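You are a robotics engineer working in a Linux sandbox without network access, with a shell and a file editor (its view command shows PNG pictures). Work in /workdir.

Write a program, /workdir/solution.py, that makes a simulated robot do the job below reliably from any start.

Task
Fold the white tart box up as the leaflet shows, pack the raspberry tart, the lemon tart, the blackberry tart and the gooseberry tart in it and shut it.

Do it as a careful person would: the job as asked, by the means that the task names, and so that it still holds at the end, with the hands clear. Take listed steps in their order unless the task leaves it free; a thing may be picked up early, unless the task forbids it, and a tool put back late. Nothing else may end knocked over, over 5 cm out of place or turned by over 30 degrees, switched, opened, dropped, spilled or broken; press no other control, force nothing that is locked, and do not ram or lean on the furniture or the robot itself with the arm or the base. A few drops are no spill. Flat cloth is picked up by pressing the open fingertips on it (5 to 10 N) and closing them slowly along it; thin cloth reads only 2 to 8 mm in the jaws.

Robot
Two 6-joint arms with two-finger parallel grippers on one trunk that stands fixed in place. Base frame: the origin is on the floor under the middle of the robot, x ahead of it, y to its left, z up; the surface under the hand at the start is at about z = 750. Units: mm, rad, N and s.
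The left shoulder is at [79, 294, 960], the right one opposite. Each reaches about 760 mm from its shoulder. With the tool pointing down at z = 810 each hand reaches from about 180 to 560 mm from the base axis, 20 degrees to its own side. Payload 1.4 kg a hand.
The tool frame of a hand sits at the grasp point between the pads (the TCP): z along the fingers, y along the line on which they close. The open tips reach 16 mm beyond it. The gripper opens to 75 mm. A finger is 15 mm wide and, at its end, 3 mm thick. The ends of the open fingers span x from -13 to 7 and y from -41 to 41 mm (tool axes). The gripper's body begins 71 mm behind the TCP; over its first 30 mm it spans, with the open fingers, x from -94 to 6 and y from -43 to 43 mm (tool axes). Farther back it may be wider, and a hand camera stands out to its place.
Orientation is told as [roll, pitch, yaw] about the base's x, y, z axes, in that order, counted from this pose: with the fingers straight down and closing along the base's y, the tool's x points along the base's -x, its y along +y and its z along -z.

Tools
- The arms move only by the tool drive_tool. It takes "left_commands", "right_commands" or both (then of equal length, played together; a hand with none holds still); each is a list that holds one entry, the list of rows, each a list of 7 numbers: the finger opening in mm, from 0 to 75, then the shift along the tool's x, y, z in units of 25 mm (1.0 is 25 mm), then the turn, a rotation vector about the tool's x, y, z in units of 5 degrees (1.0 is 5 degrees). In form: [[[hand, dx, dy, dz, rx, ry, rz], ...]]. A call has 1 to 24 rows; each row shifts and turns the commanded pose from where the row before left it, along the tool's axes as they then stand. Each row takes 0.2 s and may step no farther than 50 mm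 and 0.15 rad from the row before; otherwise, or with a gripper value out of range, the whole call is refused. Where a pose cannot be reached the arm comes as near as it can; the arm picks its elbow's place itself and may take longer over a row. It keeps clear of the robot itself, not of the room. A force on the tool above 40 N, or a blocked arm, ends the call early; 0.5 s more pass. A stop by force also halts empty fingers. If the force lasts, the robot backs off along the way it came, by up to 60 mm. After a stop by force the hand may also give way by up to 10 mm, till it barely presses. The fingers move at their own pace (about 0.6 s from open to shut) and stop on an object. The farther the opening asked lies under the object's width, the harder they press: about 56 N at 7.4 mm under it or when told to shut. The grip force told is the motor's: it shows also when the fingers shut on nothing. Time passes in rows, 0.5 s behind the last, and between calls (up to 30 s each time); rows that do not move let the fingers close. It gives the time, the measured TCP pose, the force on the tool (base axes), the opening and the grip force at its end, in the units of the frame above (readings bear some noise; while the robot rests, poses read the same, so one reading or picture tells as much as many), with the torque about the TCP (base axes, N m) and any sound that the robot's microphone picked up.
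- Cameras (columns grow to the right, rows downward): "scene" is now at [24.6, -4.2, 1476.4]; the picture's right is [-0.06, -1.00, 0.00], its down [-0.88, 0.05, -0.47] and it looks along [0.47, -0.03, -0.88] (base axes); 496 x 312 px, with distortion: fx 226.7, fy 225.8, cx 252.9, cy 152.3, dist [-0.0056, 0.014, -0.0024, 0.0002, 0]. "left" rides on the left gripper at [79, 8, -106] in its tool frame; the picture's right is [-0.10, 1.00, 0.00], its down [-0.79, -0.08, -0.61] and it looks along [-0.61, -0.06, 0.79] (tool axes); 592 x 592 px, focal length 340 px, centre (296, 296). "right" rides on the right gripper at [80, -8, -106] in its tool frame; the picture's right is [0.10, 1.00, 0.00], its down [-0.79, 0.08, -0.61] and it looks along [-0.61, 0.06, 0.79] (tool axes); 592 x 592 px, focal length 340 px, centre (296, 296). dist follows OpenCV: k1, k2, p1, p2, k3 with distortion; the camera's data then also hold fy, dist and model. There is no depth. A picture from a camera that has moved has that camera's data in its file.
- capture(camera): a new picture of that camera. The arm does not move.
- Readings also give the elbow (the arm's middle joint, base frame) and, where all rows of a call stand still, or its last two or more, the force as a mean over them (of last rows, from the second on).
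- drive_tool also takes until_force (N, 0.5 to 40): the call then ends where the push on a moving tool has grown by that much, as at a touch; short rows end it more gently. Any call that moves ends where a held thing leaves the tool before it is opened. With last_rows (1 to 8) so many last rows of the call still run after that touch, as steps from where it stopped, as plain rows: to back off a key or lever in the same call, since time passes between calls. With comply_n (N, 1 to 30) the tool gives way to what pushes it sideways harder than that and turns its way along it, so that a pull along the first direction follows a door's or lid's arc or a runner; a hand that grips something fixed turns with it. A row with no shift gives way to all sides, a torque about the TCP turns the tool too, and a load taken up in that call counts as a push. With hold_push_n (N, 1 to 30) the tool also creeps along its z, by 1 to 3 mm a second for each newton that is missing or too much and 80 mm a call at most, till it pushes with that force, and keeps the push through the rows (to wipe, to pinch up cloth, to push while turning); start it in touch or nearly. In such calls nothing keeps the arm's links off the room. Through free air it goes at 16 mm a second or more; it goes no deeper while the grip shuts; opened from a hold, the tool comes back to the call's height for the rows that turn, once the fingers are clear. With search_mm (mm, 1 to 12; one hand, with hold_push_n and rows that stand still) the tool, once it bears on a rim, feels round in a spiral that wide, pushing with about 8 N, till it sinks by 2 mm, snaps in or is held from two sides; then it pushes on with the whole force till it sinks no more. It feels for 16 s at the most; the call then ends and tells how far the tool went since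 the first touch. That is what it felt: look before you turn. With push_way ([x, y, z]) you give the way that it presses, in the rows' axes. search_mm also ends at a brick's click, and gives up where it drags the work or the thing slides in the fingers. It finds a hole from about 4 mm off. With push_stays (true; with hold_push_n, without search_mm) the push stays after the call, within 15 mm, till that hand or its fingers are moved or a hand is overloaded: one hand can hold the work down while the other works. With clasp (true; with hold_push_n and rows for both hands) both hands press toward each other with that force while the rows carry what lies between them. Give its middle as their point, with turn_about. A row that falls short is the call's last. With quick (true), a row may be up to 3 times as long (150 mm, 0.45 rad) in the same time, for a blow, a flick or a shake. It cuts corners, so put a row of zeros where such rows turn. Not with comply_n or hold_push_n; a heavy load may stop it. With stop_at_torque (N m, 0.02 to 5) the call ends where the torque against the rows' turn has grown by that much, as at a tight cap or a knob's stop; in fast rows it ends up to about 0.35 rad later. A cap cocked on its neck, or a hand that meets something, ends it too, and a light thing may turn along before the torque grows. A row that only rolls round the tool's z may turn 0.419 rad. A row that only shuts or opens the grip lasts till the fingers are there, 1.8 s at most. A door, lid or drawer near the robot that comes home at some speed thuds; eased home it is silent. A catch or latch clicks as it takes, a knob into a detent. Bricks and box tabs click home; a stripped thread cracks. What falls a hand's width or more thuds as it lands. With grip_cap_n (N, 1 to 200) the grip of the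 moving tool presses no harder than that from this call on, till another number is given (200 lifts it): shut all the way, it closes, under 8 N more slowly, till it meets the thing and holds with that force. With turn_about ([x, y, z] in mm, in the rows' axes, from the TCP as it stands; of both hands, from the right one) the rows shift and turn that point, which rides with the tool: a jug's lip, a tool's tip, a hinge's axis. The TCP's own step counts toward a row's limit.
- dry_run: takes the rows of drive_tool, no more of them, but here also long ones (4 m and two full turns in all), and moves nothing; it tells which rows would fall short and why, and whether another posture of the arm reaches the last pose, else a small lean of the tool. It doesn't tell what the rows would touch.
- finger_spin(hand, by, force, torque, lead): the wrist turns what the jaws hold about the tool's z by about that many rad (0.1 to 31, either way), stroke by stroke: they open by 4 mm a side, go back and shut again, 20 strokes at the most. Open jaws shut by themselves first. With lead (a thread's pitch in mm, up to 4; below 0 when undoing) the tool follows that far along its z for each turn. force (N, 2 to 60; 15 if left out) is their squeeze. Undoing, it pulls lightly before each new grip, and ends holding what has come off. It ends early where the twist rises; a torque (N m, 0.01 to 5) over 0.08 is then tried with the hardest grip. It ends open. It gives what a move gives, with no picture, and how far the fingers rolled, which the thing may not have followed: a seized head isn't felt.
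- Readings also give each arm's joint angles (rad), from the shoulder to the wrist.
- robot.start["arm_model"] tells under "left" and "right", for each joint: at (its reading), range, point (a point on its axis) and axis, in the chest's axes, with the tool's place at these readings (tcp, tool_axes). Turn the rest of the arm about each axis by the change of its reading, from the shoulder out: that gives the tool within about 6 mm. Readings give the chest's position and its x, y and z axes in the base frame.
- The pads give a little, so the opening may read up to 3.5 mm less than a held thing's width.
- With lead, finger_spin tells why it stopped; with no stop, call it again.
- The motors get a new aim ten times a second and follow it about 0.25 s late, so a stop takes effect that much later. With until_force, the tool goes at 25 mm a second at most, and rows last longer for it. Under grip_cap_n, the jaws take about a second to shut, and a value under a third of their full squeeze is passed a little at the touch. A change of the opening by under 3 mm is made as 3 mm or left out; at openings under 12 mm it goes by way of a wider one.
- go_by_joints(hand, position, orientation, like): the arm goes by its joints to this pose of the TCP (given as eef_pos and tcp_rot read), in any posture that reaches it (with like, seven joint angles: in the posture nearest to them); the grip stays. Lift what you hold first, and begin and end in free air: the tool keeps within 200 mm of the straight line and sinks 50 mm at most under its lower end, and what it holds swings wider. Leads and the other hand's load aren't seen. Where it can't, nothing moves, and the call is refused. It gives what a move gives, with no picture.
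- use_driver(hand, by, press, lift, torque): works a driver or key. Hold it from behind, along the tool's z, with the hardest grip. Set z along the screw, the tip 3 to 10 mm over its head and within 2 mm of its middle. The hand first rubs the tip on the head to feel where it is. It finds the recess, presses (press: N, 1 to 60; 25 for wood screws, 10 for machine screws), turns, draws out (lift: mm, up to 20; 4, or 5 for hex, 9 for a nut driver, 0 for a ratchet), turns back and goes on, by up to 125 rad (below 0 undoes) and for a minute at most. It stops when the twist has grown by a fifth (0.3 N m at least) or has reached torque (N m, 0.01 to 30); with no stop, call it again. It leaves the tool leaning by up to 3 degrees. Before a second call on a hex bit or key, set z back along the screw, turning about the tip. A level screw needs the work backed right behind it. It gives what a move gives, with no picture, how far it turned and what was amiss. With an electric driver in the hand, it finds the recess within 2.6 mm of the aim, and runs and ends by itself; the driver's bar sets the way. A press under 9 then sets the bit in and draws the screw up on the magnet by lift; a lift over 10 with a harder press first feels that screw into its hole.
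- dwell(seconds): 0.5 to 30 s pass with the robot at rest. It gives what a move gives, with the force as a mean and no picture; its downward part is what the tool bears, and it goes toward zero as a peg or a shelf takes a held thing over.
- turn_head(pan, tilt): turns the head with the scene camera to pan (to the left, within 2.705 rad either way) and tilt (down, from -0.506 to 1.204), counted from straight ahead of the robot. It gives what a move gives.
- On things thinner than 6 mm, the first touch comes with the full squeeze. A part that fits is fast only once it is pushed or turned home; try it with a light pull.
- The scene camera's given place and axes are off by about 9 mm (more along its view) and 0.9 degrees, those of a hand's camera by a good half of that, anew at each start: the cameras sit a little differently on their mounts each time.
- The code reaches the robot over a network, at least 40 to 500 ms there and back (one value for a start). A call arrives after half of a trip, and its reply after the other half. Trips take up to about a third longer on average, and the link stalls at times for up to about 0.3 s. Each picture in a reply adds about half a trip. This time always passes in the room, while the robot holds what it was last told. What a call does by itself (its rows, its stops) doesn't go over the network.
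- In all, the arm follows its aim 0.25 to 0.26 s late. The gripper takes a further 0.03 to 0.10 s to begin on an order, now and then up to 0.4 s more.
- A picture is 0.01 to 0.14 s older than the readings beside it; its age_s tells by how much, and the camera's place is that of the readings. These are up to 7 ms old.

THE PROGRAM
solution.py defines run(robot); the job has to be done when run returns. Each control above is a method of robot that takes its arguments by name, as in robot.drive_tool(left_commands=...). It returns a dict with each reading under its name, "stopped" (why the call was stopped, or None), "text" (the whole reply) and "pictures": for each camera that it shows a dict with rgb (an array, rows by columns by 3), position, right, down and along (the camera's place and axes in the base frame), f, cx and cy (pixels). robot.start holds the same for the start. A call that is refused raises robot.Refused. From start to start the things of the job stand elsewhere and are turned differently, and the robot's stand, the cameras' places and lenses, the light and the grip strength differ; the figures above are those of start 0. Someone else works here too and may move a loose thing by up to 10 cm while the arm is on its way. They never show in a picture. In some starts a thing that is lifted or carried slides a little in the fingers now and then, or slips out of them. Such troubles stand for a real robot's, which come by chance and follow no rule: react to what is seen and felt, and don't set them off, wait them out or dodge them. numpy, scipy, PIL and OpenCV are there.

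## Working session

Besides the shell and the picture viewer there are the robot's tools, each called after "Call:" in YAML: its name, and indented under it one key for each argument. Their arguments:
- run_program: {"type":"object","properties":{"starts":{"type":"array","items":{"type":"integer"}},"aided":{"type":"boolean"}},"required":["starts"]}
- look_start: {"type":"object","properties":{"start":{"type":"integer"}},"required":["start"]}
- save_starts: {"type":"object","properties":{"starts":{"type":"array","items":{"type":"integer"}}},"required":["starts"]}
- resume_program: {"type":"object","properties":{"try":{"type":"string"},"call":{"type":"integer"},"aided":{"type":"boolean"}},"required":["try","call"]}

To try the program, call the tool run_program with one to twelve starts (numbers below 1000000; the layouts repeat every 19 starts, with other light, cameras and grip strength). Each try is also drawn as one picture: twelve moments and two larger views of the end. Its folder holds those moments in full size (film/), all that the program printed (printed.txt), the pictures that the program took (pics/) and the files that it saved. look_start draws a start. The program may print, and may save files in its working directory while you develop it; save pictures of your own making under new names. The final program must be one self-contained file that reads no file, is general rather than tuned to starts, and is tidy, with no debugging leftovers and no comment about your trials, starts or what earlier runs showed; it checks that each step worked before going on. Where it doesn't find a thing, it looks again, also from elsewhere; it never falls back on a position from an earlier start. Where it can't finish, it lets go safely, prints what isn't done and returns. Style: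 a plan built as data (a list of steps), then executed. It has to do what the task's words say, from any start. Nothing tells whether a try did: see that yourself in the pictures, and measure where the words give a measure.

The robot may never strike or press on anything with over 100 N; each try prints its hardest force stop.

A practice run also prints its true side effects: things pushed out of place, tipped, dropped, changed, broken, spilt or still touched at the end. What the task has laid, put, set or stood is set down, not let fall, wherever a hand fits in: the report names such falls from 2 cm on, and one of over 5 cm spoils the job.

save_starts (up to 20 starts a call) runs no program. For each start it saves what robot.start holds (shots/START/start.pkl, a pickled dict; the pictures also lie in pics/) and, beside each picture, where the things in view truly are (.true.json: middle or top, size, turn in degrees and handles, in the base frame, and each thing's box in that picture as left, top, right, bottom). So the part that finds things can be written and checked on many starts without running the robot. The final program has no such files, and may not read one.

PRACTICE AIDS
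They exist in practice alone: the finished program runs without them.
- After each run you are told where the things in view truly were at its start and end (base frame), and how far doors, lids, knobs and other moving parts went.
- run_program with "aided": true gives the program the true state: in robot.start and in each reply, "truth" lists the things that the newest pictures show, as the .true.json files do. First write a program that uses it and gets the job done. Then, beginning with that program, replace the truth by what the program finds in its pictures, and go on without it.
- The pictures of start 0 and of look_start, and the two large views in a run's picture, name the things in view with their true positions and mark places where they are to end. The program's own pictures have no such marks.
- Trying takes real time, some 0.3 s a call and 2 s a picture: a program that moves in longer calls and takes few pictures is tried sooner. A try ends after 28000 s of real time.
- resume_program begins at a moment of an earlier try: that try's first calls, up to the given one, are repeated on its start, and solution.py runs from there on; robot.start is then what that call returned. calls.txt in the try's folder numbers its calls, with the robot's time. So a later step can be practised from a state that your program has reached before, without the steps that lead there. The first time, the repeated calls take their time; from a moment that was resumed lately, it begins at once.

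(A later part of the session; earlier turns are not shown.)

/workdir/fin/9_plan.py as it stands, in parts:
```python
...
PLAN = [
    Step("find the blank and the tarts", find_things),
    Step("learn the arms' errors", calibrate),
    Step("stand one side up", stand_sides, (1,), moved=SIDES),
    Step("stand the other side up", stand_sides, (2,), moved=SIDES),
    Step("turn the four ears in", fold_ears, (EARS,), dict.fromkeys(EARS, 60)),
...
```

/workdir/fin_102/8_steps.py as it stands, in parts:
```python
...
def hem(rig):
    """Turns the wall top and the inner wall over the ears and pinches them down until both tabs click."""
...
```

```bash
cd /workdir; for r in 103 104 105 106; do echo == $r; ./N $r 360 460 | grep -E ' G[1-9] ' | cut -c1-70 | awk '{print}' | head -40; done; ls runs/106*/ ; grep -i -E "broken|dent|spoil" -r runs/10[3-6]*/*.txt | head
```

```text
== 103
#392 l g[23,446,12] e[0,0,0] w46 G2 F[-1,0,1]
#393 l g[23,446,46] e[1,0,0] w46 G2 F[0,0,-4]
#395 l g[36,-38,79] e[0,0,2] w46 G1 F[-6,8,-1]
#397 l g[36,-38,42] e[-1,1,1] w46 G2 F[-1,-1,3]
#398 l g[36,-38,20] e[-1,2,0] w46 G2 F[0,0,1]
#399 l g[36,-38,12] e[-1,1,-1] w46 G2 F[-4,4,2]
#415 l g[-54,431,11] e[0,-1,-1] w43 G4 F[0,0,1]
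#416 l g[-54,431,45] e[0,-1,0] w43 G4 F[0,-1,-3]
#418 l g[-36,-36,78] e[1,-1,2] w43 G5 F[-6,10,-2]
#420 l g[-36,-36,41] e[0,2,-3] w43 G4 F[-3,6,-1]
#421 l g[-36,-36,19] e[1,1,1] w43 G4 F[-1,2,1]
#422 l g[-36,-36,11] e[1,0,1] w43 G4 F[-1,1,1]
#439 l g[17,381,11] e[0,1,0] w44 G4 F[-2,0,4]
#440 l g[17,381,45] e[1,1,-1] w44 G4 F[0,0,-4]
#442 l g[35,32,78] e[1,1,1] w44 G4 F[-7,9,-1]
#444 l g[35,32,41] e[0,1,1] w44 G4 F[1,0,2]
#445 l g[35,32,19] e[-1,1,0] w44 G4 F[-3,3,1]
#446 l g[35,32,11] e[-1,0,1] w44 G4 F[1,-1,2]
== 104
#405 l g[93,265,12] e[0,-2,-1] w48 G2 F[0,-1,3]
#406 l g[93,265,46] e[0,-2,-1] w48 G2 F[0,0,-2]
#408 l g[37,-35,78] e[-2,1,-3] w48 G2 F[3,-4,0]
#410 l g[37,-35,42] e[-2,0,-3] w48 G2 F[0,1,3]
#411 l g[37,-35,20] e[-2,1,-3] w48 G2 F[-1,1,2]
#412 l g[37,-35,12] e[-1,0,-1] w48 G3 F[-2,4,4] IW97
#429 l g[50,182,12] e[-1,0,-1] w46 G3 F[2,-2,2]
#430 l g[50,182,46] e[0,-1,-1] w46 G2 F[0,-1,-3]
#431 l g[-37,-37,78] e[0,2,0] w46 G3 F[-4,6,-1]
#433 l g[-37,-38,42] e[0,1,-2] w46 G2 F[0,0,2]
#434 l g[-37,-38,20] e[-1,1,-2] w46 G2 F[0,0,2]
#435 l g[-37,-38,12] e[-2,1,0] w46 G3 F[-4,6,3]
#452 l g[165,237,12] e[2,-1,-1] w47 G2 F[0,-1,1]
#453 l g[165,237,46] e[2,0,-3] w47 G2 F[1,1,-4]
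#454 l g[36,34,78] e[-2,-1,-1] w47 G2 F[-5,7,-1]
#456 l g[36,34,42] e[-1,-1,-1] w47 G2 F[0,0,2]
#457 l g[36,34,20] e[-1,0,-3] w47 G2 F[-1,-1,2]
#458 l g[36,34,12] e[0,0,-1] w48 G2 F[-3,4,5]
== 105
#375 l g[158,197,12] e[2,-2,-4] w46 G3 F[5,-3,2]
#376 l g[158,197,46] e[0,0,-3] w46 G2 F[1,-1,-3]
#377 l g[37,-35,78] e[-1,-1,-1] w46 G2 F[-1,0,0]
#379 l g[37,-35,42] e[-1,-1,-3] w46 G2 F[3,-4,0]
#380 l g[37,-35,20] e[-2,1,-1] w46 G2 F[0,-1,1]
#381 l g[37,-35,12] e[-1,-1,-1] w46 G2 F[-2,6,1]
#398 l g[165,275,12] e[1,-1,0] w46 G2 F[-4,1,2]
#399 l g[165,275,46] e[2,0,-2] w46 G2 F[1,-1,-4]
#401 l g[-36,-38,78] e[-1,-1,-1] w46 G3 F[-4,7,0]
#403 l g[-36,-38,42] e[-1,-1,-1] w46 G2 F[0,0,2]
#404 l g[-36,-38,20] e[-1,-1,0] w46 G2 F[-1,2,2]
#405 l g[-36,-38,12] e[0,-1,1] w46 G2 F[0,1,4]
#421 l g[78,205,12] e[1,-1,-3] w46 G2 F[1,-1,2]
#422 l g[78,205,46] e[-1,-1,-2] w46 G2 F[1,0,-3]
#423 l g[36,34,78] e[0,0,-2] w46 G2 F[-3,7,0]
#425 l g[36,34,42] e[-1,-1,-3] w46 G2 F[0,2,2]
#426 l g[36,34,20] e[-1,-1,-2] w46 G3 F[0,0,2]
#427 l g[36,34,12] e[-1,-1,-1] w46 G2 F[0,0,3]
#443 l g[80,290,12] e[1,-1,-4] w46 G2 F[1,-1,0]
#444 l g[80,290,46] e[0,-2,-4] w46 G2 F[0,-1,-4]
#446 l g[-37,34,78] e[-1,-1,-1] w46 G2 F[-4,7,0]
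#448 l g[-37,34,42] e[1,-1,-2] w46 G2 F[0,1,2]
#449 l g[-37,34,20] e[-1,0,-3] w46 G2 F[0,1,2]
#450 l g[-37,34,12] e[0,-1,-3] w46 G2 F[-1,1,2]
== 106
#380 l g[173,189,12] e[1,-2,-1] w46 G2 F[-6,3,2]
#381 l g[173,189,46] e[-1,-2,-3] w46 G2 F[0,-1,-3]
#382 l g[37,-35,78] e[-1,1,-2] w46 G2 F[-5,9,0]
#384 l g[37,-35,42] e[0,0,0] w46 G2 F[-2,2,1]
#385 l g[37,-35,20] e[0,0,0] w46 G2 F[0,0,2]
#386 l g[37,-35,12] e[0,0,0] w46 G2 F[-1,0,4]
#402 l g[180,268,12] e[2,-1,-3] w43 G4 F[-3,1,0]
#403 l g[180,268,46] e[2,0,-2] w43 G4 F[1,0,-4]
#405 l g[-36,-38,78] e[1,0,0] w43 G4 F[-4,7,0]
#407 l g[-36,-38,42] e[2,0,0] w43 G4 F[0,1,2]
#408 l g[-36,-38,20] e[1,0,-1] w43 G4 F[0,0,2]
#409 l g[-36,-38,12] e[2,0,-1] w43 G4 F[-3,6,3]
#425 l g[81,200,12] e[2,-2,-4] w36 G4 F[-4,2,1]
#426 l g[81,200,46] e[2,-2,-3] w36 G6 F[0,0,-3]
#427 l g[36,34,78] e[2,0,-4] w36 G6 F[1,-2,1]
#429 l g[36,34,42] e[2,-1,-3] w36 G6 F[0,0,2]
#430 l g[36,34,20] e[1,-1,-2] w36 G6 F[0,1,2]
#431 l g[36,34,12] e[1,0,-2] w36 G6 F[1,-1,3]
#447 l g[90,288,12] e[2,-1,-3] w47 G2 F[0,0,2]
#448 l g[90,288,46] e[2,-1,-3] w47 G2 F[1,1,-4]
#450 l g[-37,34,78] e[0,-2,-4] w47 G2 F[-4,6,-1]
#452 l g[-37,33,42] e[0,-2,-2] w47 G3 F[-2,3,2]
#453 l g[-37,33,20] e[0,-1,-2] w47 G2 F[0,0,1]
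#454 l g[-37,33,12] e[0,-1,-2] w47 G3 F[0,0,2]
calls.txt
ck_08_265.pkl
ck_09_285.pkl
ck_10_305.pkl
ck_11_325.pkl
ck_12_336.pkl
ck_13_357.pkl
ck_14_367.pkl
ck_15_389.pkl
ck_16_412.pkl
ck_17_434.pkl
ck_18_457.pkl
ck_19_461.pkl
film
film.png
log.txt
pics
printed.txt
rec.pkl
solution.py
```

```bash
cd /workdir; for s in 9 14 3; do echo "== $s"; ./N 095/$s 60 360 | grep -E '(FS|NS)[0-9]' | grep -E '^#' | sed -E 's/ e\[[^]]*\]//; s/ F\[[^]]*\]//' | awk '{o=$1; for(i=2;i<=NF;i++) if($i ~ /^(FS|NS|FW|WT)[0-9]/) o=o" "$i; printf "%s; ", o}'; echo; done
```

```text
== 9
#60 NS26; #66 NS28; #68 NS83; #70 NS47; #76 NS87; #77 NS88; #78 NS144; #79 NS148; #80 FW2 NS89; #81 NS88; #91 FS2; #94 FS13; #95 NS87; #107 FS14; #109 FS37; #110 FS18; #117 FS19; #119 FS86; #121 FS41; #127 FS89; #128 FS90; #129 FS89; #130 FS144; #131 FS150; #132 FS90; #133 FS88; #140 NS90; #141 NS89; #142 NS88; #152 FS91; #156 FS90; #158 FS89; #162 FS92; #164 FS90; #168 FS89; #172 NS90; #174 NS89; #178 NS88; #187 NS90; #193 NS88; #201 NS90; #203 NS92; #204 FS86 FW29 NS90 WT4; #205 FS81 FW77 NS88; #208 FW42 NS92; #209 NS91; #210 NS88; #217 FS90 FW41; #219 FS88; #220 FS87; #229 FS88 FW49 WT102; #230 FS89 FW43 NS89 WT106; #231 FS88 FW48 NS88 WT62; #234 FS91 FW89 NS91 WT97; #236 FW90 NS90 WT74; #259 NS91; #281 NS90; 
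== 14
#60 FS33; #61 FS17; #70 FS88; #71 FS89; #72 FS46; #78 FS90; #79 FS88; #80 FS144; #81 FS150; #82 FS90; #83 FS89; #96 NS14; #110 NS16; #112 NS56; #113 NS29; #120 FS88; #121 NS83; #122 NS42; #132 NS87; #133 NS89; #135 NS144; #136 NS149; #137 NS89; #138 NS88; #145 NS89; #147 NS88; #157 FS90; #159 FS92; #163 FS89; #167 FS92; #169 FS91; #173 FS89; #177 NS91; #179 NS90; #183 NS88; #193 NS90; #197 NS89; #207 NS90; #209 NS92; #210 FS88 FW28 NS90 WT4; #211 FS85 FW77 NS91; #214 FW42 NS92; #215 NS91; #216 NS88; #222 FS90; #224 FS89; #234 FW48 NS89 WT102; #236 FW48 NS88 WT61; #239 FS91 FW89 NS91 WT98; #260 NS90; #264 NS92; #286 NS91; 
== 3
#60 NS27; #65 NS29; #67 NS88; #69 NS51; #75 NS87; #76 NS88; #77 NS89; #78 NS144; #79 NS148; #80 NS90; #81 NS89; #82 NS88; #88 NS90; #90 NS89; #91 NS88; #101 FS2; #103 FS42; #104 FS19; #111 FS20 NS87; #113 FS88; #115 FS44; #121 FS89; #122 FS90; #123 FS89; #124 FS144; #125 FS151; #126 FS90; #128 FS89; #134 NS90; #135 NS91; #136 NS92; #137 NS88; #148 FS91; #152 FS89; #156 FS91; #158 FS90 NS87; #160 FS91; #162 FS90; #166 NS91; #168 NS89; #170 NS90; #172 NS88; #181 NS90; #184 FS89; #187 NS88; #196 NS91; #197 NS90; #198 NS92; #199 FS88 FW29 WT4; #200 FS86 FW78 NS91; #203 FW43 NS92; #204 NS90; #205 NS88; #211 FS89 FW42; #213 FS90; #223 FW30 NS90 WT112; #225 FS88 FW43 NS87 WT67; #228 FS90 FW89 NS91 WT95; #230 FW91 NS90 WT75; #251 NS92; #293 NS91; 
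```

```bash
cd /workdir; cat devf.py; cat fin/1_chain.py | sed -n 1,238p | grep -n -E "^(def|class|[A-Z_]+ ?[,=])|    def " | head -80; sed -n '/^class Pose/,/^class Chain/p' fin/1_chain.py
```

```text
# ===== DEV HOOKS (not part of the final program)
import pickle, io, base64, builtins, time, traceback
builtins.DEVG = globals(); RESUME = FIRST = None; SPLIT = 0; TRIES = 9; UPTO = 99; DEV = {'n': 0, 'A': {}, 'B': None, 'T': {}, 'step': 0}
np.set_printoptions(linewidth=200, suppress=True, precision=1)
SHORT = {'right side': 'NS', 'left side': 'FS', 'right front ear': 'NFe', 'left front ear': 'FFe', 'right back ear': 'NBe', 'left back ear': 'FBe',
         'front wall': 'FW', 'wall top': 'WT', 'inner wall': 'IW', 'back wall': 'BW', 'lid': 'LID', 'right lid wing': 'NW', 'left lid wing': 'FWg', 'lid flap': 'FL'}
MINE = {'NS': 'near side', 'FS': 'far side', 'NFe': 'near front ear', 'FFe': 'far front ear', 'NBe': 'near back ear', 'FBe': 'far back ear', 'FW': 'front wall', 'WT': 'wall top', 'IW': 'inner wall', 'BW': 'back wall', 'LID': 'lid', 'NW': 'near wing', 'FWg': 'far wing', 'FL': 'flap'}
INV = {v: k for k, v in MINE.items()}
def say(*a):
    with open('log.txt', 'a') as f: print(*a, file=f)
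def I(v): return str(np.round(v).astype(int).tolist()).replace(' ', '')
def learn(r):
    for t in r.get('truth', []):
        n = t['name']
        if n == 'white tart box': DEV['B'] = t
        elif 'now' in t and n[15:] in SHORT: DEV['A'][SHORT[n[15:]]] = t['now']
        elif n.endswith(' tart') or 'sheet' in n: DEV['T'][n.split()[0]] = t
def tframe():
    b = DEV['B']; return b and Frame(b['centre'][0], b['centre'][1], b['yaw'] % 360 - 180)
def tstate():
    b = DEV['B']
    return (f"B{I(tframe().values)}" + (f"z{b['centre'][2]:.0f}" if b['centre'][2] > 753 else '') + ' ' + ' '.join(f"{k}{v:.0f}" for k, v in sorted(DEV['A'].items()) if abs(v) >= 1.5)) if b else ''
def dump(o):
    with open('rec.pkl', 'ab') as f: pickle.dump(o, f)
_call = Rig.call
def call(self, control, **kw):
    _call(self, control, **kw); DEV['n'] += 1; r = self.reply; learn(r)
    dump(dict(n=DEV['n'], control=control, r={k: v for k, v in r.items() if k != 'pictures'}))
    extra = [l for l in r['text'].split('\n') if 'heard' in l or 'out of reach' in l]
    if r['stopped'] or extra: say(f"!#{DEV['n']}", (r['stopped'] or '')[:110], *extra)
    if control == 'dwell': say(f" #{DEV['n']} dwell", tstate())
Rig.call = call
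_go = Rig.go
def go(self, hand, *a, **kw):
    if SPLIT and len(a) > 1 and kw.get('speed', 99) <= SPLIT:
        for p in a[:-1]: go(self, hand, p, **{**kw, 'rest': 0})
        a = a[-1:]
    try: _go(self, hand, *a, **kw)
    finally:
        r = self.reply; g, w = self.goal(hand), self.where(hand)
        say(f" #{DEV['n']} {hand[0]} g{I(g.tip)} e{I(w.tip - g.tip)} w{w.width:.1f} G{r[hand + '_gripper_force']:.0f} F{I(np.array(r[hand + '_contact_force']) @ self.box.rotation)}", tstate())
Rig.go = go
Rig.note_gap = lambda self, hand, gap: gap < 10 and say('! travel gap', hand, round(gap))
_view = Rig.view
def view(self, camera):
    v = _view(self, camera); DEV['view'] = v
    dump(dict(n=DEV['n'], control='view', camera=camera, png=cv2.imencode('.png', v.rgb)[1], focal=v.focal, centre=v.centre, pose=v.pose, hidden=np.packbits(v.hidden), backed=np.packbits(v.backed),
              usual=self.tints.get(camera), box=self.box.values, angles=self.shape.angles, B=DEV['B'], A=dict(DEV['A']), T=dict(DEV['T']), step=DEV['step']))
    return v
Rig.view = view
_locate = locate
def locate(view, box, shape, reach, swing, unsure):
    dump(dict(n=DEV['n'], control='locate', args=(reach, swing, unsure)))
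    try: f = _locate(view, box, shape, reach, swing, unsure)
    except Trouble: say(f"? #{DEV['n']} locate failed r{reach}", tstate()); raise
    t = tframe()
    say(f"= #{DEV['n']} {'scene' if view.size[0] < 500 else 'hand'} r{reach} share{f.share:.2f} len{f.length:.0f} moved{I(f.box.values - box.values)}", f"err{I(f.box.values - t.values)} cam{I(f.pose[0] - view.pose[0])}" if t else I(f.box.values),
        *[f"{INV[k]}={f.shape[k]:.0f}/{DEV['A'].get(INV[k], -99):.0f}" for k in INV if k in unsure or (t and abs(f.shape[k] - DEV['A'].get(INV[k], f.shape[k])) > 6)])
    return f
locate.__globals__['locate'] = locate
def traced(name, text):
    f = globals()[name]
    def g(*a, **k):
        t = time.process_time(); o = f(*a, **k); t = time.process_time() - t
        say(f"* {name}", text(o, *a, **k), f"{t:.0f}s" if t > 3 else ''); return o
    globals()[name] = g
def otext(rig, o):
    d = o.detail; d = d[0] if isinstance(d, tuple) else d; d = getattr(d, 'grip', d)
    return f"{o.hand} comfort{rig.comfort([rig.box], [o])[0, 0]:.0f} cost{o.cost:.0f} " + (f"{d.name} al{d.along:.0f} lean{d.lean:.0f} f{d.flip}" if isinstance(d, Grip) else f"z{I(o.poses[-1].rotation[:, 2] * 100)} x{I(o.poses[-1].rotation[:, 0] * 100)} at{I(o.poses[-1].tip)}")
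traced('choose', lambda o, rig, *a: otext(rig, o))
traced('take_side_to', lambda o, rig, *a: otext(rig, o))
traced('best_route', lambda o, rig, *a: otext(rig, o))
traced('beside', lambda o, rig, options, busy, part=slice(None): otext(rig, o) + f" gap{gap_between(arm_balls(rig, o)[part], arm_balls(rig, busy).reshape(-1, 4)).min():.0f}")
traced('best_place', lambda o, rig, demands, hint, *a: f"{I(rig.box.values)}->{I(o.values)} hint{hint} worth{I([rig.worth([o], d).max() for d in demands])} space{free_space(rig, [o], ON_TABLE)[0]:.0f}")
traced('fit_errors', lambda o, arms, guess: f"moved{I(o.values - guess.values)} " + (f"err{(o.values - tframe().values).round(1)} " if DEV['B'] else '') + ' '.join(f"{a.hand} n{len(a.sightings)} rms{np.sqrt(np.mean(a.misfits(a.errors, o)[15:] ** 2)):.1f} tips{a.tips is not None}" for a in arms))
traced('find_tarts', lambda o, rig, v: ' '.join(f"{k[0]}{I(p[:2] - DEV['T'][k]['centre'][:2]) if k in DEV['T'] else I(p[:2])}" for k, p in rig.tarts.items()) + f" sheet{rig.sheet is not None and I(rig.sheet[:2])}")
traced('spot_tarts', lambda o, rig, hand, near: ' '.join(f"{k[0]}{I(p[:2])}" + (f"/{I(tframe().local(DEV['T'][k]['centre']))}" if k in DEV['T'] else '') for k, p in o.items()))
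_CLS = {k: v for k, v in globals().items() if isinstance(v, type) and v.__module__ == Rig.__module__}
class _P(pickle.Pickler):
    def persistent_id(s, o): return 'robot' if o is DEV.get('robot') else None
    def reducer_override(s, o):
        if isinstance(o, type) and _CLS.get(o.__name__) is o: return eval, (f"__import__('builtins').DEVG['_CLS']['{o.__name__}']",)
        return NotImplemented
def checkpoint(rig, i):
    import zlib
    r = copy(rig); r.reply = {k: v for k, v in rig.reply.items() if k != 'pictures'}; r.last_views = {}
    for h, v in rig.last_views.items():
        v = copy(v); v.rgb = v.tint = v.tone = None; v.dark = v.backed = v.hidden; r.last_views[h] = v
    f = io.BytesIO(); _P(f).dump((r, {k: v for k, v in DEV.items() if k not in ('robot', 'view')}))
    open(f"ck_{i:02d}_{DEV['n']}.pkl", 'wb').write(zlib.compress(f.getvalue()))
_carry_out = carry_out
def carry_out(rig, step):
    i = DEV['step'] = PLAN0.index(step); checkpoint(rig, i); say(f"== {i} {step.name} #{DEV['n']} t{rig.reply['t']:.0f}", tstate())
    return _carry_out(rig, step)
_recover = recover
def recover(rig, step):
    DEV['f'] = DEV.get('f', 0) + 1
    if DEV['f'] >= TRIES: raise KeyError('enough')
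    return _recover(rig, step)
_print = print
def print(*a, **k):
    if 'file' not in k: say('!!', *a)
    _print(*a, **k)
_run, _Rig, PLAN0 = run, Rig, list(PLAN)
def run(robot):
    import zlib
    DEV['robot'] = robot; learn(robot.start); g = globals(); first = 0
    if RESUME:
        class U(pickle.Unpickler):
            def persistent_load(s, pid): return robot
        rig, d = U(io.BytesIO(zlib.decompress(base64.b64decode(RESUME)))).load(); DEV.update(d); rig.__dict__.setdefault('attempt', 0); first = d['step'] if FIRST is None else FIRST
    else: rig = Rig(robot)
    PLAN[:] = PLAN0[first:UPTO]; g['Rig'] = lambda r: rig
    try: _run(robot)
    except KeyError as e: say('!! CRASH', '' if 'enough' in str(e) else traceback.format_exc()[-900:])
    except Exception: say('!! CRASH', traceback.format_exc()[-900:])
    finally: g['Rig'] = _Rig
    if UPTO < len(PLAN0): DEV['step'] = UPTO; checkpoint(rig, UPTO)
    say(f"== end #{DEV['n']} t{rig.reply['t']:.0f}", tstate())
_see_lid = see_lid
def see_lid(rig):
    _see_lid(rig); say('* see_lid', I([rig.shape[k] for k in (*HINGES, 'flap')]), tstate())
14:HANDS = ("left", "right")
15:OTHER = {"left": "right", "right": "left"}
16:TABLE = 750.0
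17:CARD = 3.0
18:DOWN = np.diag([-1.0, 1.0, -1.0])
19:TIP = np.array([1.0, 0.0, 16.0])
20:CAMERA = np.array([79.0, 0.0, -122.0])
21:EX, EY, EZ = np.eye(3)
24:class Trouble(Exception):
31:def turn(vector):
41:def about(axis, degrees):
45:def rotvec(matrix):
49:def orthonormal(matrix):
54:def sin(degrees):
58:def cos(degrees):
62:def attitude(yaw, lean=0.0):
67:def hand_balls(width):
77:def gap_between(a, b):
83:class Frame:
86:    def __init__(self, x, y, yaw):
90:    def world(self, points):
93:    def local(self, points):
96:    def distance(self, other):
102:WORLD = Frame(0, 0, 0)
105:class Pose:
108:    def __init__(self, tip, rotation, width=0.0, push=(0, 0, 0)):
112:    def but(self, tip=None, width=None, push=None, shift=(0, 0, 0)):
116:    def back(self, length):
120:    def toward(self, other, share):
125:    def seen_from(self, frame, own):
130:    def balls(self):
137:def read_pose(reply, hand):
142:class Chain:
152:    def __init__(self, start, hand):
165:    def forward(self, q):
177:    def step(self, q, to):
182:    def inverse(self, position, rotation, q):
196:    def postures(self, positions, rotations):
221:    def room(self, q):
225:    def effort(self, q, push):
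230:    def weight(self, q):
class Pose:
    """The middle of the finger tips, the hand's rotation, its opening and the force that it pushes with."""

    def __init__(self, tip, rotation, width=0.0, push=(0, 0, 0)):
        self.tip, self.rotation = np.array(tip, float), rotation
        self.width, self.push = float(width), np.array(push, float)

    def but(self, tip=None, width=None, push=None, shift=(0, 0, 0)):
        return Pose(np.add(self.tip if tip is None else tip, shift), self.rotation,
                    self.width if width is None else width, self.push if push is None else push)

    def back(self, length):
        """The same pose, drawn back along the fingers."""
        return self.but(shift=-length * self.rotation[:, 2])

    def toward(self, other, share):
        rotation = self.rotation @ turn(rotvec(self.rotation.T @ other.rotation) * share)
        return Pose(self.tip + (other.tip - self.tip) * share, rotation,
                    self.width + (other.width - self.width) * share, self.push + (other.push - self.push) * share)

    def seen_from(self, frame, own):
        """This pose of the frame own, told in another frame."""
        change = frame.rotation.T @ own.rotation
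        return Pose(frame.local(own.world(self.tip)), change @ self.rotation, self.width, change @ self.push)

    def balls(self):
        """The hand, and the wrist whichever way it is bent."""
        balls = np.r_[hand_balls(self.width + 3), [(-44, 0, -168, 48)]]
        balls[:, :3] = (balls[:, :3] - TIP) @ self.rotation.T + self.tip
        return balls


def read_pose(reply, hand):
    rotation = Rotation.from_euler("xyz", reply[hand + "_tcp_rot"]).as_matrix() @ DOWN
    return np.array(reply[hand + "_eef_pos"], float), rotation


class Chain:
```

```bash
cd /workdir
cp -r fin fin_106; grep -h "travel gap" runs/09[5-9]*/log.txt runs/10[0-5]*/log.txt | sort | uniq -c; sed -n 55,82p fin/1_chain.py; cat dry.py; cat ed.py; ./L 095/9 '^ #|^=' 200 | sed -n '/== 7/,/== 9/p'
```

```text
      1 ! travel gap left -21
      1 ! travel gap left -22
      1 ! travel gap left -7
      1 ! travel gap right -15
      1 ! travel gap right -17
      2 ! travel gap right -4
      1 ! travel gap right 2
      1 ! travel gap right 5
    return np.sin(np.radians(degrees))


def cos(degrees):
    return np.cos(np.radians(degrees))


def attitude(yaw, lean=0.0):
    """A hand that points down. At yaw 0 it closes along Y with its camera at -X; lean lowers the camera's side."""
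    return about(EZ, yaw) @ about(EY, -lean) @ DOWN


def hand_balls(width):
    """The hand as balls (x, y, z, radius) in the tool frame."""
    finger = [(1, 1, 12, 4), (-3, 2, 0, 7), (-1, 4, -16, 7), (-16, 4, -14, 8), (-2, 6, -34, 9), (-22, 7, -32, 10),
              (-38, 7, -36, 9), (-3, 10, -54, 10), (-28, 10, -54, 12), (-56, 10, -54, 11), (-84, 10, -60, 11)]
    balls = [(x, side * (y + width / 2), z, radius) for x, y, z, radius in finger for side in (-1, 1)]
    balls += [(x, y, -80, 17) for x in (-10, -44, -78) for y in (-28, 0, 28)]
    balls += [(-44, 0, z, 31) for z in (-112, -140, -168)] + [(15, 0, -122, 9), (45, 0, -120, 9), (79, 0, -112, 21)]
    return np.array(balls, float)


def gap_between(a, b):
    """The least distance between two sets of balls."""
    apart = np.linalg.norm(a[..., :, None, :3] - b[..., None, :, :3], axis=-1)
    return (apart - a[..., :, None, 3] - b[..., None, :, 3]).min((-1, -2))


"""dry.py RUN STEP [upto]: plays the plan from a checkpoint on an ideal robot with ideal sight (planner check)"""
import sys,os,glob,pickle,base64,time,numpy as np,types
from scipy.spatial.transform import Rotation as R
run,step=sys.argv[1],int(sys.argv[2]); ck=None if run[0]=='L' else sorted(glob.glob('/workdir/runs/'+run.replace('/','_start')+('' if '/' in run else '*')+f'/ck_{step:02d}_*.pkl'))[-1]
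src='\n\n'.join(open(f).read() for f in sorted(glob.glob('/workdir/fin/[0-9]*.py')))+'\n\n'+open('/workdir/devf.py').read()
d=f'/tmp/dry{os.getpid()}'; os.makedirs(d); os.chdir(d); open('s.py','w').write(src)
G={'__name__':'sol'}; exec(compile(src,d+'/s.py','exec'),G); G['RESUME']=ck and base64.b64encode(open(ck,'rb').read()); G['UPTO']=int(sys.argv[3]) if len(sys.argv)>3 else 99
G['checkpoint']=lambda *a:None; G['dump']=lambda o:None; G['tstate']=lambda:''; G['_print']=lambda *a,**k:print(*a,**k) if 'file' in k else None
import re
def bad(l):
    if l.startswith('=='): S['step']=l.split()[1]; return False
    m=re.search(r'comfort(-?\d+) cost(-?\d+)',l); g=re.search(r'gap(-?\d+)',l); w=re.search(r'worth\[(.*)\] space(-?\d+)',l)
    b=l[0]=='!' or l[0]==' ' or (m and (int(m[1])<7 or int(m[2])>11)) or (g and int(g[1])<31) or (w and (min(map(int,w[1].split(',')))<5 or int(w[2])<8))
    if b: print(S['step'],re.sub(r' [zx]\[.*?\]| hint\(.*?\)','',l.strip())[:110])
    return False
S={}; Rig=G['_Rig']
def call(rig,control,**k):
    S['rig']=rig; r=rig.reply=dict(rig.reply); r['text']=''; r['stopped']=None; G['DEV']['n']+=1; r['t']+=0.8+k.get('seconds',0)
    rig.clicks=2
    for h in G['HANDS']:
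        for row in k.get(h+'_commands',[[]])[0]:
            assert np.linalg.norm(row[1:4])*25<=50 and np.linalg.norm(row[4:])*np.radians(5)<=.15,row
            r['t']+=.2; r[h+'_width']=max(row[0],45 if rig.arms[h].cap==2.5 else 2.5 if rig.arms[h].cap>30 else 65); r[h+'_gripper_force']=53
_go=G['_go']
def go(rig,h,*a,**k):
    _go(rig,h,*a,**k); arm=rig.arms[h]; r=rig.reply; q=np.array(r[h+'_joint angles']); q[G['Chain'].JOINTS]=arm.q
    p,m=arm.chain.forward(arm.q)[:2]; r[h+'_joint angles']=q; r[h+'_eef_pos']=p; r[h+'_tcp_rot']=R.from_matrix(m@G['DOWN']).as_euler('xyz')
    o=rig.arms[G['OTHER'][h]]; b=arm.balls(arm.q,arm.goal.width); g=G['gap_between'](b,o.balls(o.q,o.goal.width)); room=np.degrees(arm.chain.room(arm.q)); bg=G['body_gap'](b[:-7]); rg=rig.room.gap(b)
    if g<25 or room<1.5 or bg<28 or (rg<5 and G['DEV']['step'] not in range(14,19)): G['say'](f"! tight {h} arms{g:.0f} joints{room:.1f} body{bg:.0f} things{rg:.0f} at{G['I'](rig.goal(h).tip)}")
G['_go']=go; Rig.call=call
Rig.sight=lambda *a,**k:None
def survey(rig,*a,**k): rig.park(*G['HANDS'])
Rig.survey=survey
G['find_tarts']=lambda rig,v:None
G['see_lid']=lambda rig:rig.inspect({})
G['spot_tarts']=lambda rig,h,near:{k:rig.box.local(p) for k,p in rig.all_tarts().items()}
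G['FIRST']=int(os.environ['F']) if 'F' in os.environ else None
start={}
if not ck:
    import json
    n=run[1:]; start=pickle.load(open(f'/workdir/shots/{n}/start.pkl','rb')); T={t['name']:t for cam in ('right','left','scene') for t in json.load(open(f'/workdir/shots/{n}/pics/000_{cam}.true.json'))['things']}
    def setup(rig):
        b=T['white tart box']; rig.box=G['Frame'](*b['centre'][:2],b['yaw']%360-180); G['dump']=lambda o:None
        for h in G['HANDS']: rig.view(h)
        v=rig.view('scene'); room=rig.room=G['Room'](v,rig.box,rig.shape); sh=T['small baking sheet']; rig.sheet=np.array(sh['centre'],float)
        room.things|=np.abs(G['Frame'](*sh['centre'][:2],sh['yaw']).local(room.GROUND)[...,:2]).max(-1)<88; room.bare&=~room.things; room.sort_things(rig.sheet,[])
        rig.tarts={k:np.array(T[k+' tart']['centre'],float) for k in G['FILLINGS'] if k+' tart' in T}; rig.park(*G['HANDS'])
    G['PLAN0'][:2]=[G['Step']('setup',setup),G['Step']('nothing',lambda r:None)]
t=time.time(); G['run'](types.SimpleNamespace(start=start)); 
print(''.join(l[:int(os.environ.get('W',150))].rstrip()+'\n' for l in open('log.txt') if not l.startswith(' #') and (not os.environ.get('Q') or bad(l))),'cpu',round(time.time()-t)); os.system(f'rm -r {d}')
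import glob
def rep(a,b):
    fs=[f for f in glob.glob('/workdir/fin/[0-9]*.py') if a in open(f).read()]
    assert len(fs)==1 and open(fs[0]).read().count(a)==1,(len(fs),a[:70])
    s=open(fs[0]).read(); open(fs[0],'w').write(s.replace(a,b))
def redef(name,text):
    """replaces a top-level def/class or a method (name='    def x')"""
    import re
    ind=len(name)-len(name.lstrip()); pat=re.compile(r'^'+re.escape(name)+r'\b.*?(?=^\n+^ {0,%d}\S|\Z)'%ind,re.S|re.M)
    fs=[f for f in glob.glob('/workdir/fin/[0-9]*.py') if pat.search(open(f).read())]; assert len(fs)==1,(name,fs)
    s=open(fs[0]).read(); assert len(pat.findall(s))==1,name
    open(fs[0],'w').write(pat.sub(lambda m:text.strip('\n')+'\n',s))ls: cannot access '/workdir/runs/095/9*': No such file or directory
```

```bash
cd /workdir; grep -B3 -A1 "travel gap" runs/09[5-9]*/log.txt runs/10[0-5]*/log.txt | cut -c1-170 | sed 's/runs.//; s/.log.txt//' | head -50; for s in 9 14 3; do grep -E '^(==|\*)' runs/095_start$s/log.txt | sed -n '/== 7/,/== 9/p' | cut -c1-170; done
```

```text
095_start14-== 8 fold the flap in #270 t713 B[373,-92,-9] BW35 FBe87 FFe90 FS91 FW90 IW98 NBe88 NFe90 NS92 WT82
095_start14-* best_place [382,-101,-10]->[382,-101,-10] hint(410, -170, 12) worth[19] space37 
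095_start14-* choose right comfort20 cost1 flap al0 lean24 f1 
095_start14:! travel gap right -4
095_start14- #272 r g[-22,-332,165] e[-2,1,-2] w71.8 G0 F[-2,3,1] B[373,-92,-9] BW32 FBe87 FFe90 FS91 FW90 IW98 LID-2 NBe88 NFe90 NS92 WT82
--
103_start3- #480 l g[0,111,64] e[1,2,-1] w49.7 G0 F[-2,2,3] B[398,-127,1] BW33 FBe88 FFe90 FL54 FS91 FW90 FWg88 IW98 NBe87 NFe90 NS91 NW90 WT81
103_start3-= #481 hand r15 share1.00 len660 moved[2,-4,0] err[1,-14,0] cam[0,0,-2] FS=98/91 BW=22/33
103_start3- #482 l g[0,96,34] e[1,2,-1] w49.7 G0 F[-2,4,3] B[398,-128,1] BW33 FBe88 FFe90 FL54 FS91 FW90 FWg88 IW98 NBe87 NFe90 NS91 NW90 WT81
103_start3:! travel gap right -4
103_start3- #483 r g[-32,-312,94] e[-1,1,-3] w0.0 G39 F[-2,5,2] B[402,-134,9] BW33 FBe88 FFe90 FL53 FS91 FW90 FWg88 IW98 LID-4 NBe87 NFe90 NS91 NW90 WT81
--
104_start14- #510 l g[0,111,64] e[-4,2,-3] w49.8 G0 F[0,1,1] B[290,-78,0] BW33 FBe88 FFe90 FL53 FS92 FW90 FWg90 IW97 LID11 NBe87 NFe90 NS91 NW88 WT82
104_start14-= #511 hand r15 share1.00 len560 moved[2,-7,0] err[8,-5,-1] cam[0,1,1] FS=98/92 BW=27/33 LID=5/11
104_start14- #512 l g[0,96,34] e[0,3,-1] w49.8 G0 F[-3,4,4] B[290,-78,0] BW33 FBe88 FFe90 FL53 FS92 FW90 FWg90 IW97 LID11 NBe87 NFe90 NS91 NW88 WT82
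104_start14:! travel gap right 5
104_start14- #513 r g[-21,-304,124] e[-1,-1,-2] w0.0 G41 F[-1,2,2] B[290,-78,0] BW33 FBe88 FFe90 FL53 FS92 FW90 FWg90 IW97 LID11 NBe87 NFe90 NS91 NW88 WT82
--
105_start9-* beside left comfort-27 cost5 z[0,-81,-59] x[0,59,-81] at[0,96,34] gap53 
105_start9-* beside right comfort-36 cost0 z[0,42,-91] x[0,-91,-42] at[0,-97,38] gap80 
105_start9- #504 r g[-295,-329,180] e[-1,2,1] w74.9 G0 F[0,0,2] B[270,464,-7] BW68 FBe88 FFe90 FL101 FS89 FW90 FWg77 IW98 LID55 NBe88 NFe90 NS90 NW88 WT81
105_start9:! travel gap left -22
105_start9- #505 l g[0,111,64] e[-3,7,-4] w50.1 G0 F[-2,0,2] B[270,464,-7] BW68 FBe88 FFe90 FL101 FS89 FW90 FWg77 IW98 LID55 NBe88 NFe90 NS90 NW88 WT81
105_start9-= #506 hand r15 share1.00 len196 moved[-1,6,0] err[174,-471,20] cam[0,-1,1] FS=96/89 FWg=91/77 FL=58/101
105_start9- #507 l g[0,96,34] e[-1,5,-1] w50.1 G0 F[-3,2,1] B[270,464,-7] BW68 FBe88 FFe90 FL101 FS89 FW90 FWg77 IW98 LID55 NBe88 NFe90 NS90 NW88 WT81
105_start9:! travel gap right 2
105_start9- #509 r g[-32,-75,190] e[-1,2,-6] w0.0 G41 F[0,0,2] B[270,464,-7] BW68 FBe88 FFe90 FL101 FS89 FW90 FWg77 IW98 LID55 NBe88 NFe90 NS90 NW88 WT81
--
105_start9- #512 r g[0,36,133] e[-1,0,1] w0.0 G41 F[-4,-2,2] B[270,464,-7] BW68 FBe88 FFe90 FL101 FS89 FW90 FWg77 IW98 LID55 NBe88 NFe90 NS90 NW88 WT81
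105_start9- #513 r g[0,16,109] e[0,0,1] w0.0 G41 F[-4,-3,0] B[270,464,-7] BW68 FBe88 FFe90 FL101 FS89 FW90 FWg77 IW98 LID55 NBe88 NFe90 NS90 NW88 WT81
105_start9- #514 l g[0,141,54] e[3,5,-2] w50.1 G0 F[3,-2,-2] B[270,464,-7] BW68 FBe88 FFe90 FL101 FS89 FW90 FWg77 IW98 LID55 NBe88 NFe90 NS90 NW88 WT81
105_start9:! travel gap left -21
105_start9- #515 l g[0,75,160] e[0,3,-1] w45.0 G0 F[-5,4,-1] B[270,464,-7] BW68 FBe88 FFe90 FL101 FS89 FW90 FWg77 IW98 LID55 NBe88 NFe90 NS90 NW88 WT81
105_start9- #516 l g[0,75,87] e[-1,2,-2] w45.0 G0 F[-1,1,2] B[270,464,-7] BW68 FBe88 FFe90 FL101 FS89 FW90 FWg77 IW98 LID55 NBe88 NFe90 NS90 NW88 WT81
105_start9- #517 r g[0,-14,139] e[2,0,2] w0.0 G41 F[2,2,-1] B[270,464,-7] BW68 FBe88 FFe90 FL101 FS89 FW90 FWg77 IW98 LID55 NBe88 NFe90 NS90 NW88 WT81
105_start9:! travel gap right -15
105_start9- #519 r g[0,-132,68] e[2,0,0] w49.7 G0 F[-5,1,2] B[270,464,-7] BW68 FBe88 FFe90 FL101 FS89 FW90 FWg77 IW98 LID55 NBe88 NFe90 NS90 NW88 WT81
--
105_start9- #529 l g[0,62,52] e[-2,6,-6] w0.0 G41 F[0,1,1] B[270,464,-7] BW68 FBe88 FFe90 FL101 FS89 FW90 FWg77 IW98 LID55 NBe88 NFe90 NS90 NW88 WT81
105_start9- #530 l g[0,62,65] e[1,5,-5] w0.0 G41 F[2,-2,-3] B[270,464,-7] BW68 FBe88 FFe90 FL101 FS89 FW90 FWg77 IW98 LID55 NBe88 NFe90 NS90 NW88 WT81
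105_start9- #531 l g[0,90,130] e[2,2,-5] w0.0 G40 F[0,0,-3] B[270,464,-7] BW68 FBe88 FFe90 FL101 FS89 FW90 FWg77 IW98 LID55 NBe88 NFe90 NS90 NW88 WT81
105_start9:! travel gap left -7
105_start9- #532 l g[-117,445,180] e[-6,0,1] w75.0 G0 F[2,0,1] B[270,464,-7] BW68 FBe88 FFe90 FL101 FS89 FW90 FWg77 IW98 LID55 NBe88 NFe90 NS90 NW88 WT81
105_start9:! travel gap right -17
105_start9- #533 r g[-296,-335,180] e[1,-1,0] w74.6 G0 F[3,-2,1] B[270,464,-7] BW68 FBe88 FFe90 FL101 FS89 FW90 FWg77 IW98 LID55 NBe88 NFe90 NS90 NW88 WT81
== 7 raise the back wall #250 t636 B[374,-190,-12] FBe87 FFe90 FS91 FW90 IW98 NBe88 NFe90 NS90 WT81
* best_place [384,-178,-10]->[380,-100,-10] hint(380, -100, -10) worth[17] space20 
* take_side_to right comfort23 cost3 near side al-45 lean25 f-1 
== 8 fold the flap in #265 t684 B[372,-111,-12] BW34 FBe87 FFe90 FS91 FW90 IW98 NBe87 NFe90 NS91 WT81
* best_place [384,-100,-9]->[384,-100,-9] hint(410, -170, 12) worth[19] space25 
* choose right comfort35 cost1 flap al0 lean36 f1 
== 9 start the near wing #277 t722 B[372,-108,-12] BW34 FBe87 FFe90 FL52 FS91 FW90 IW98 NBe87 NFe90 NS91 WT81
== 7 raise the back wall #255 t664 B[379,-176,-9] FBe87 FFe90 FS91 FW90 IW98 NBe87 NFe90 NS91 WT82
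* best_place [383,-184,-10]->[380,-100,-10] hint(380, -100, -10) worth[17] space37 
* take_side_to right comfort28 cost3 near side al-45 lean25 f-1 
== 8 fold the flap in #270 t713 B[373,-92,-9] BW35 FBe87 FFe90 FS91 FW90 IW98 NBe88 NFe90 NS92 WT82
* best_place [382,-101,-10]->[382,-101,-10] hint(410, -170, 12) worth[19] space37 
* choose right comfort20 cost1 flap al0 lean24 f1 
== 9 start the near wing #282 t749 B[383,-99,-11] BW32 FBe87 FFe90 FL54 FS91 FW90 IW98 LID-2 NBe88 NFe90 NS92 WT82
== 7 raise the back wall #242 t643 B[385,-174,-9] FBe89 FFe90 FS90 FW90 IW98 NBe87 NFe90 NS90 WT81
* best_place [380,-185,-10]->[380,-100,-10] hint(380, -100, -10) worth[17] space25 
* take_side_to right comfort35 cost3 near side al-45 lean25 f-1 
== 8 fold the flap in #257 t693 B[385,-93,-9] BW35 FBe88 FFe90 FS90 FW90 IW98 NBe88 NFe90 NS92 WT81
* best_place [384,-102,-9]->[384,-102,-9] hint(410, -170, 12) worth[19] space30 
* choose right comfort28 cost1 flap al0 lean24 f1 
== 9 start the near wing #269 t730 B[374,-89,-6] BW34 FBe88 FFe90 FL53 FS90 FW90 IW98 NBe88 NFe90 NS92 WT81
```

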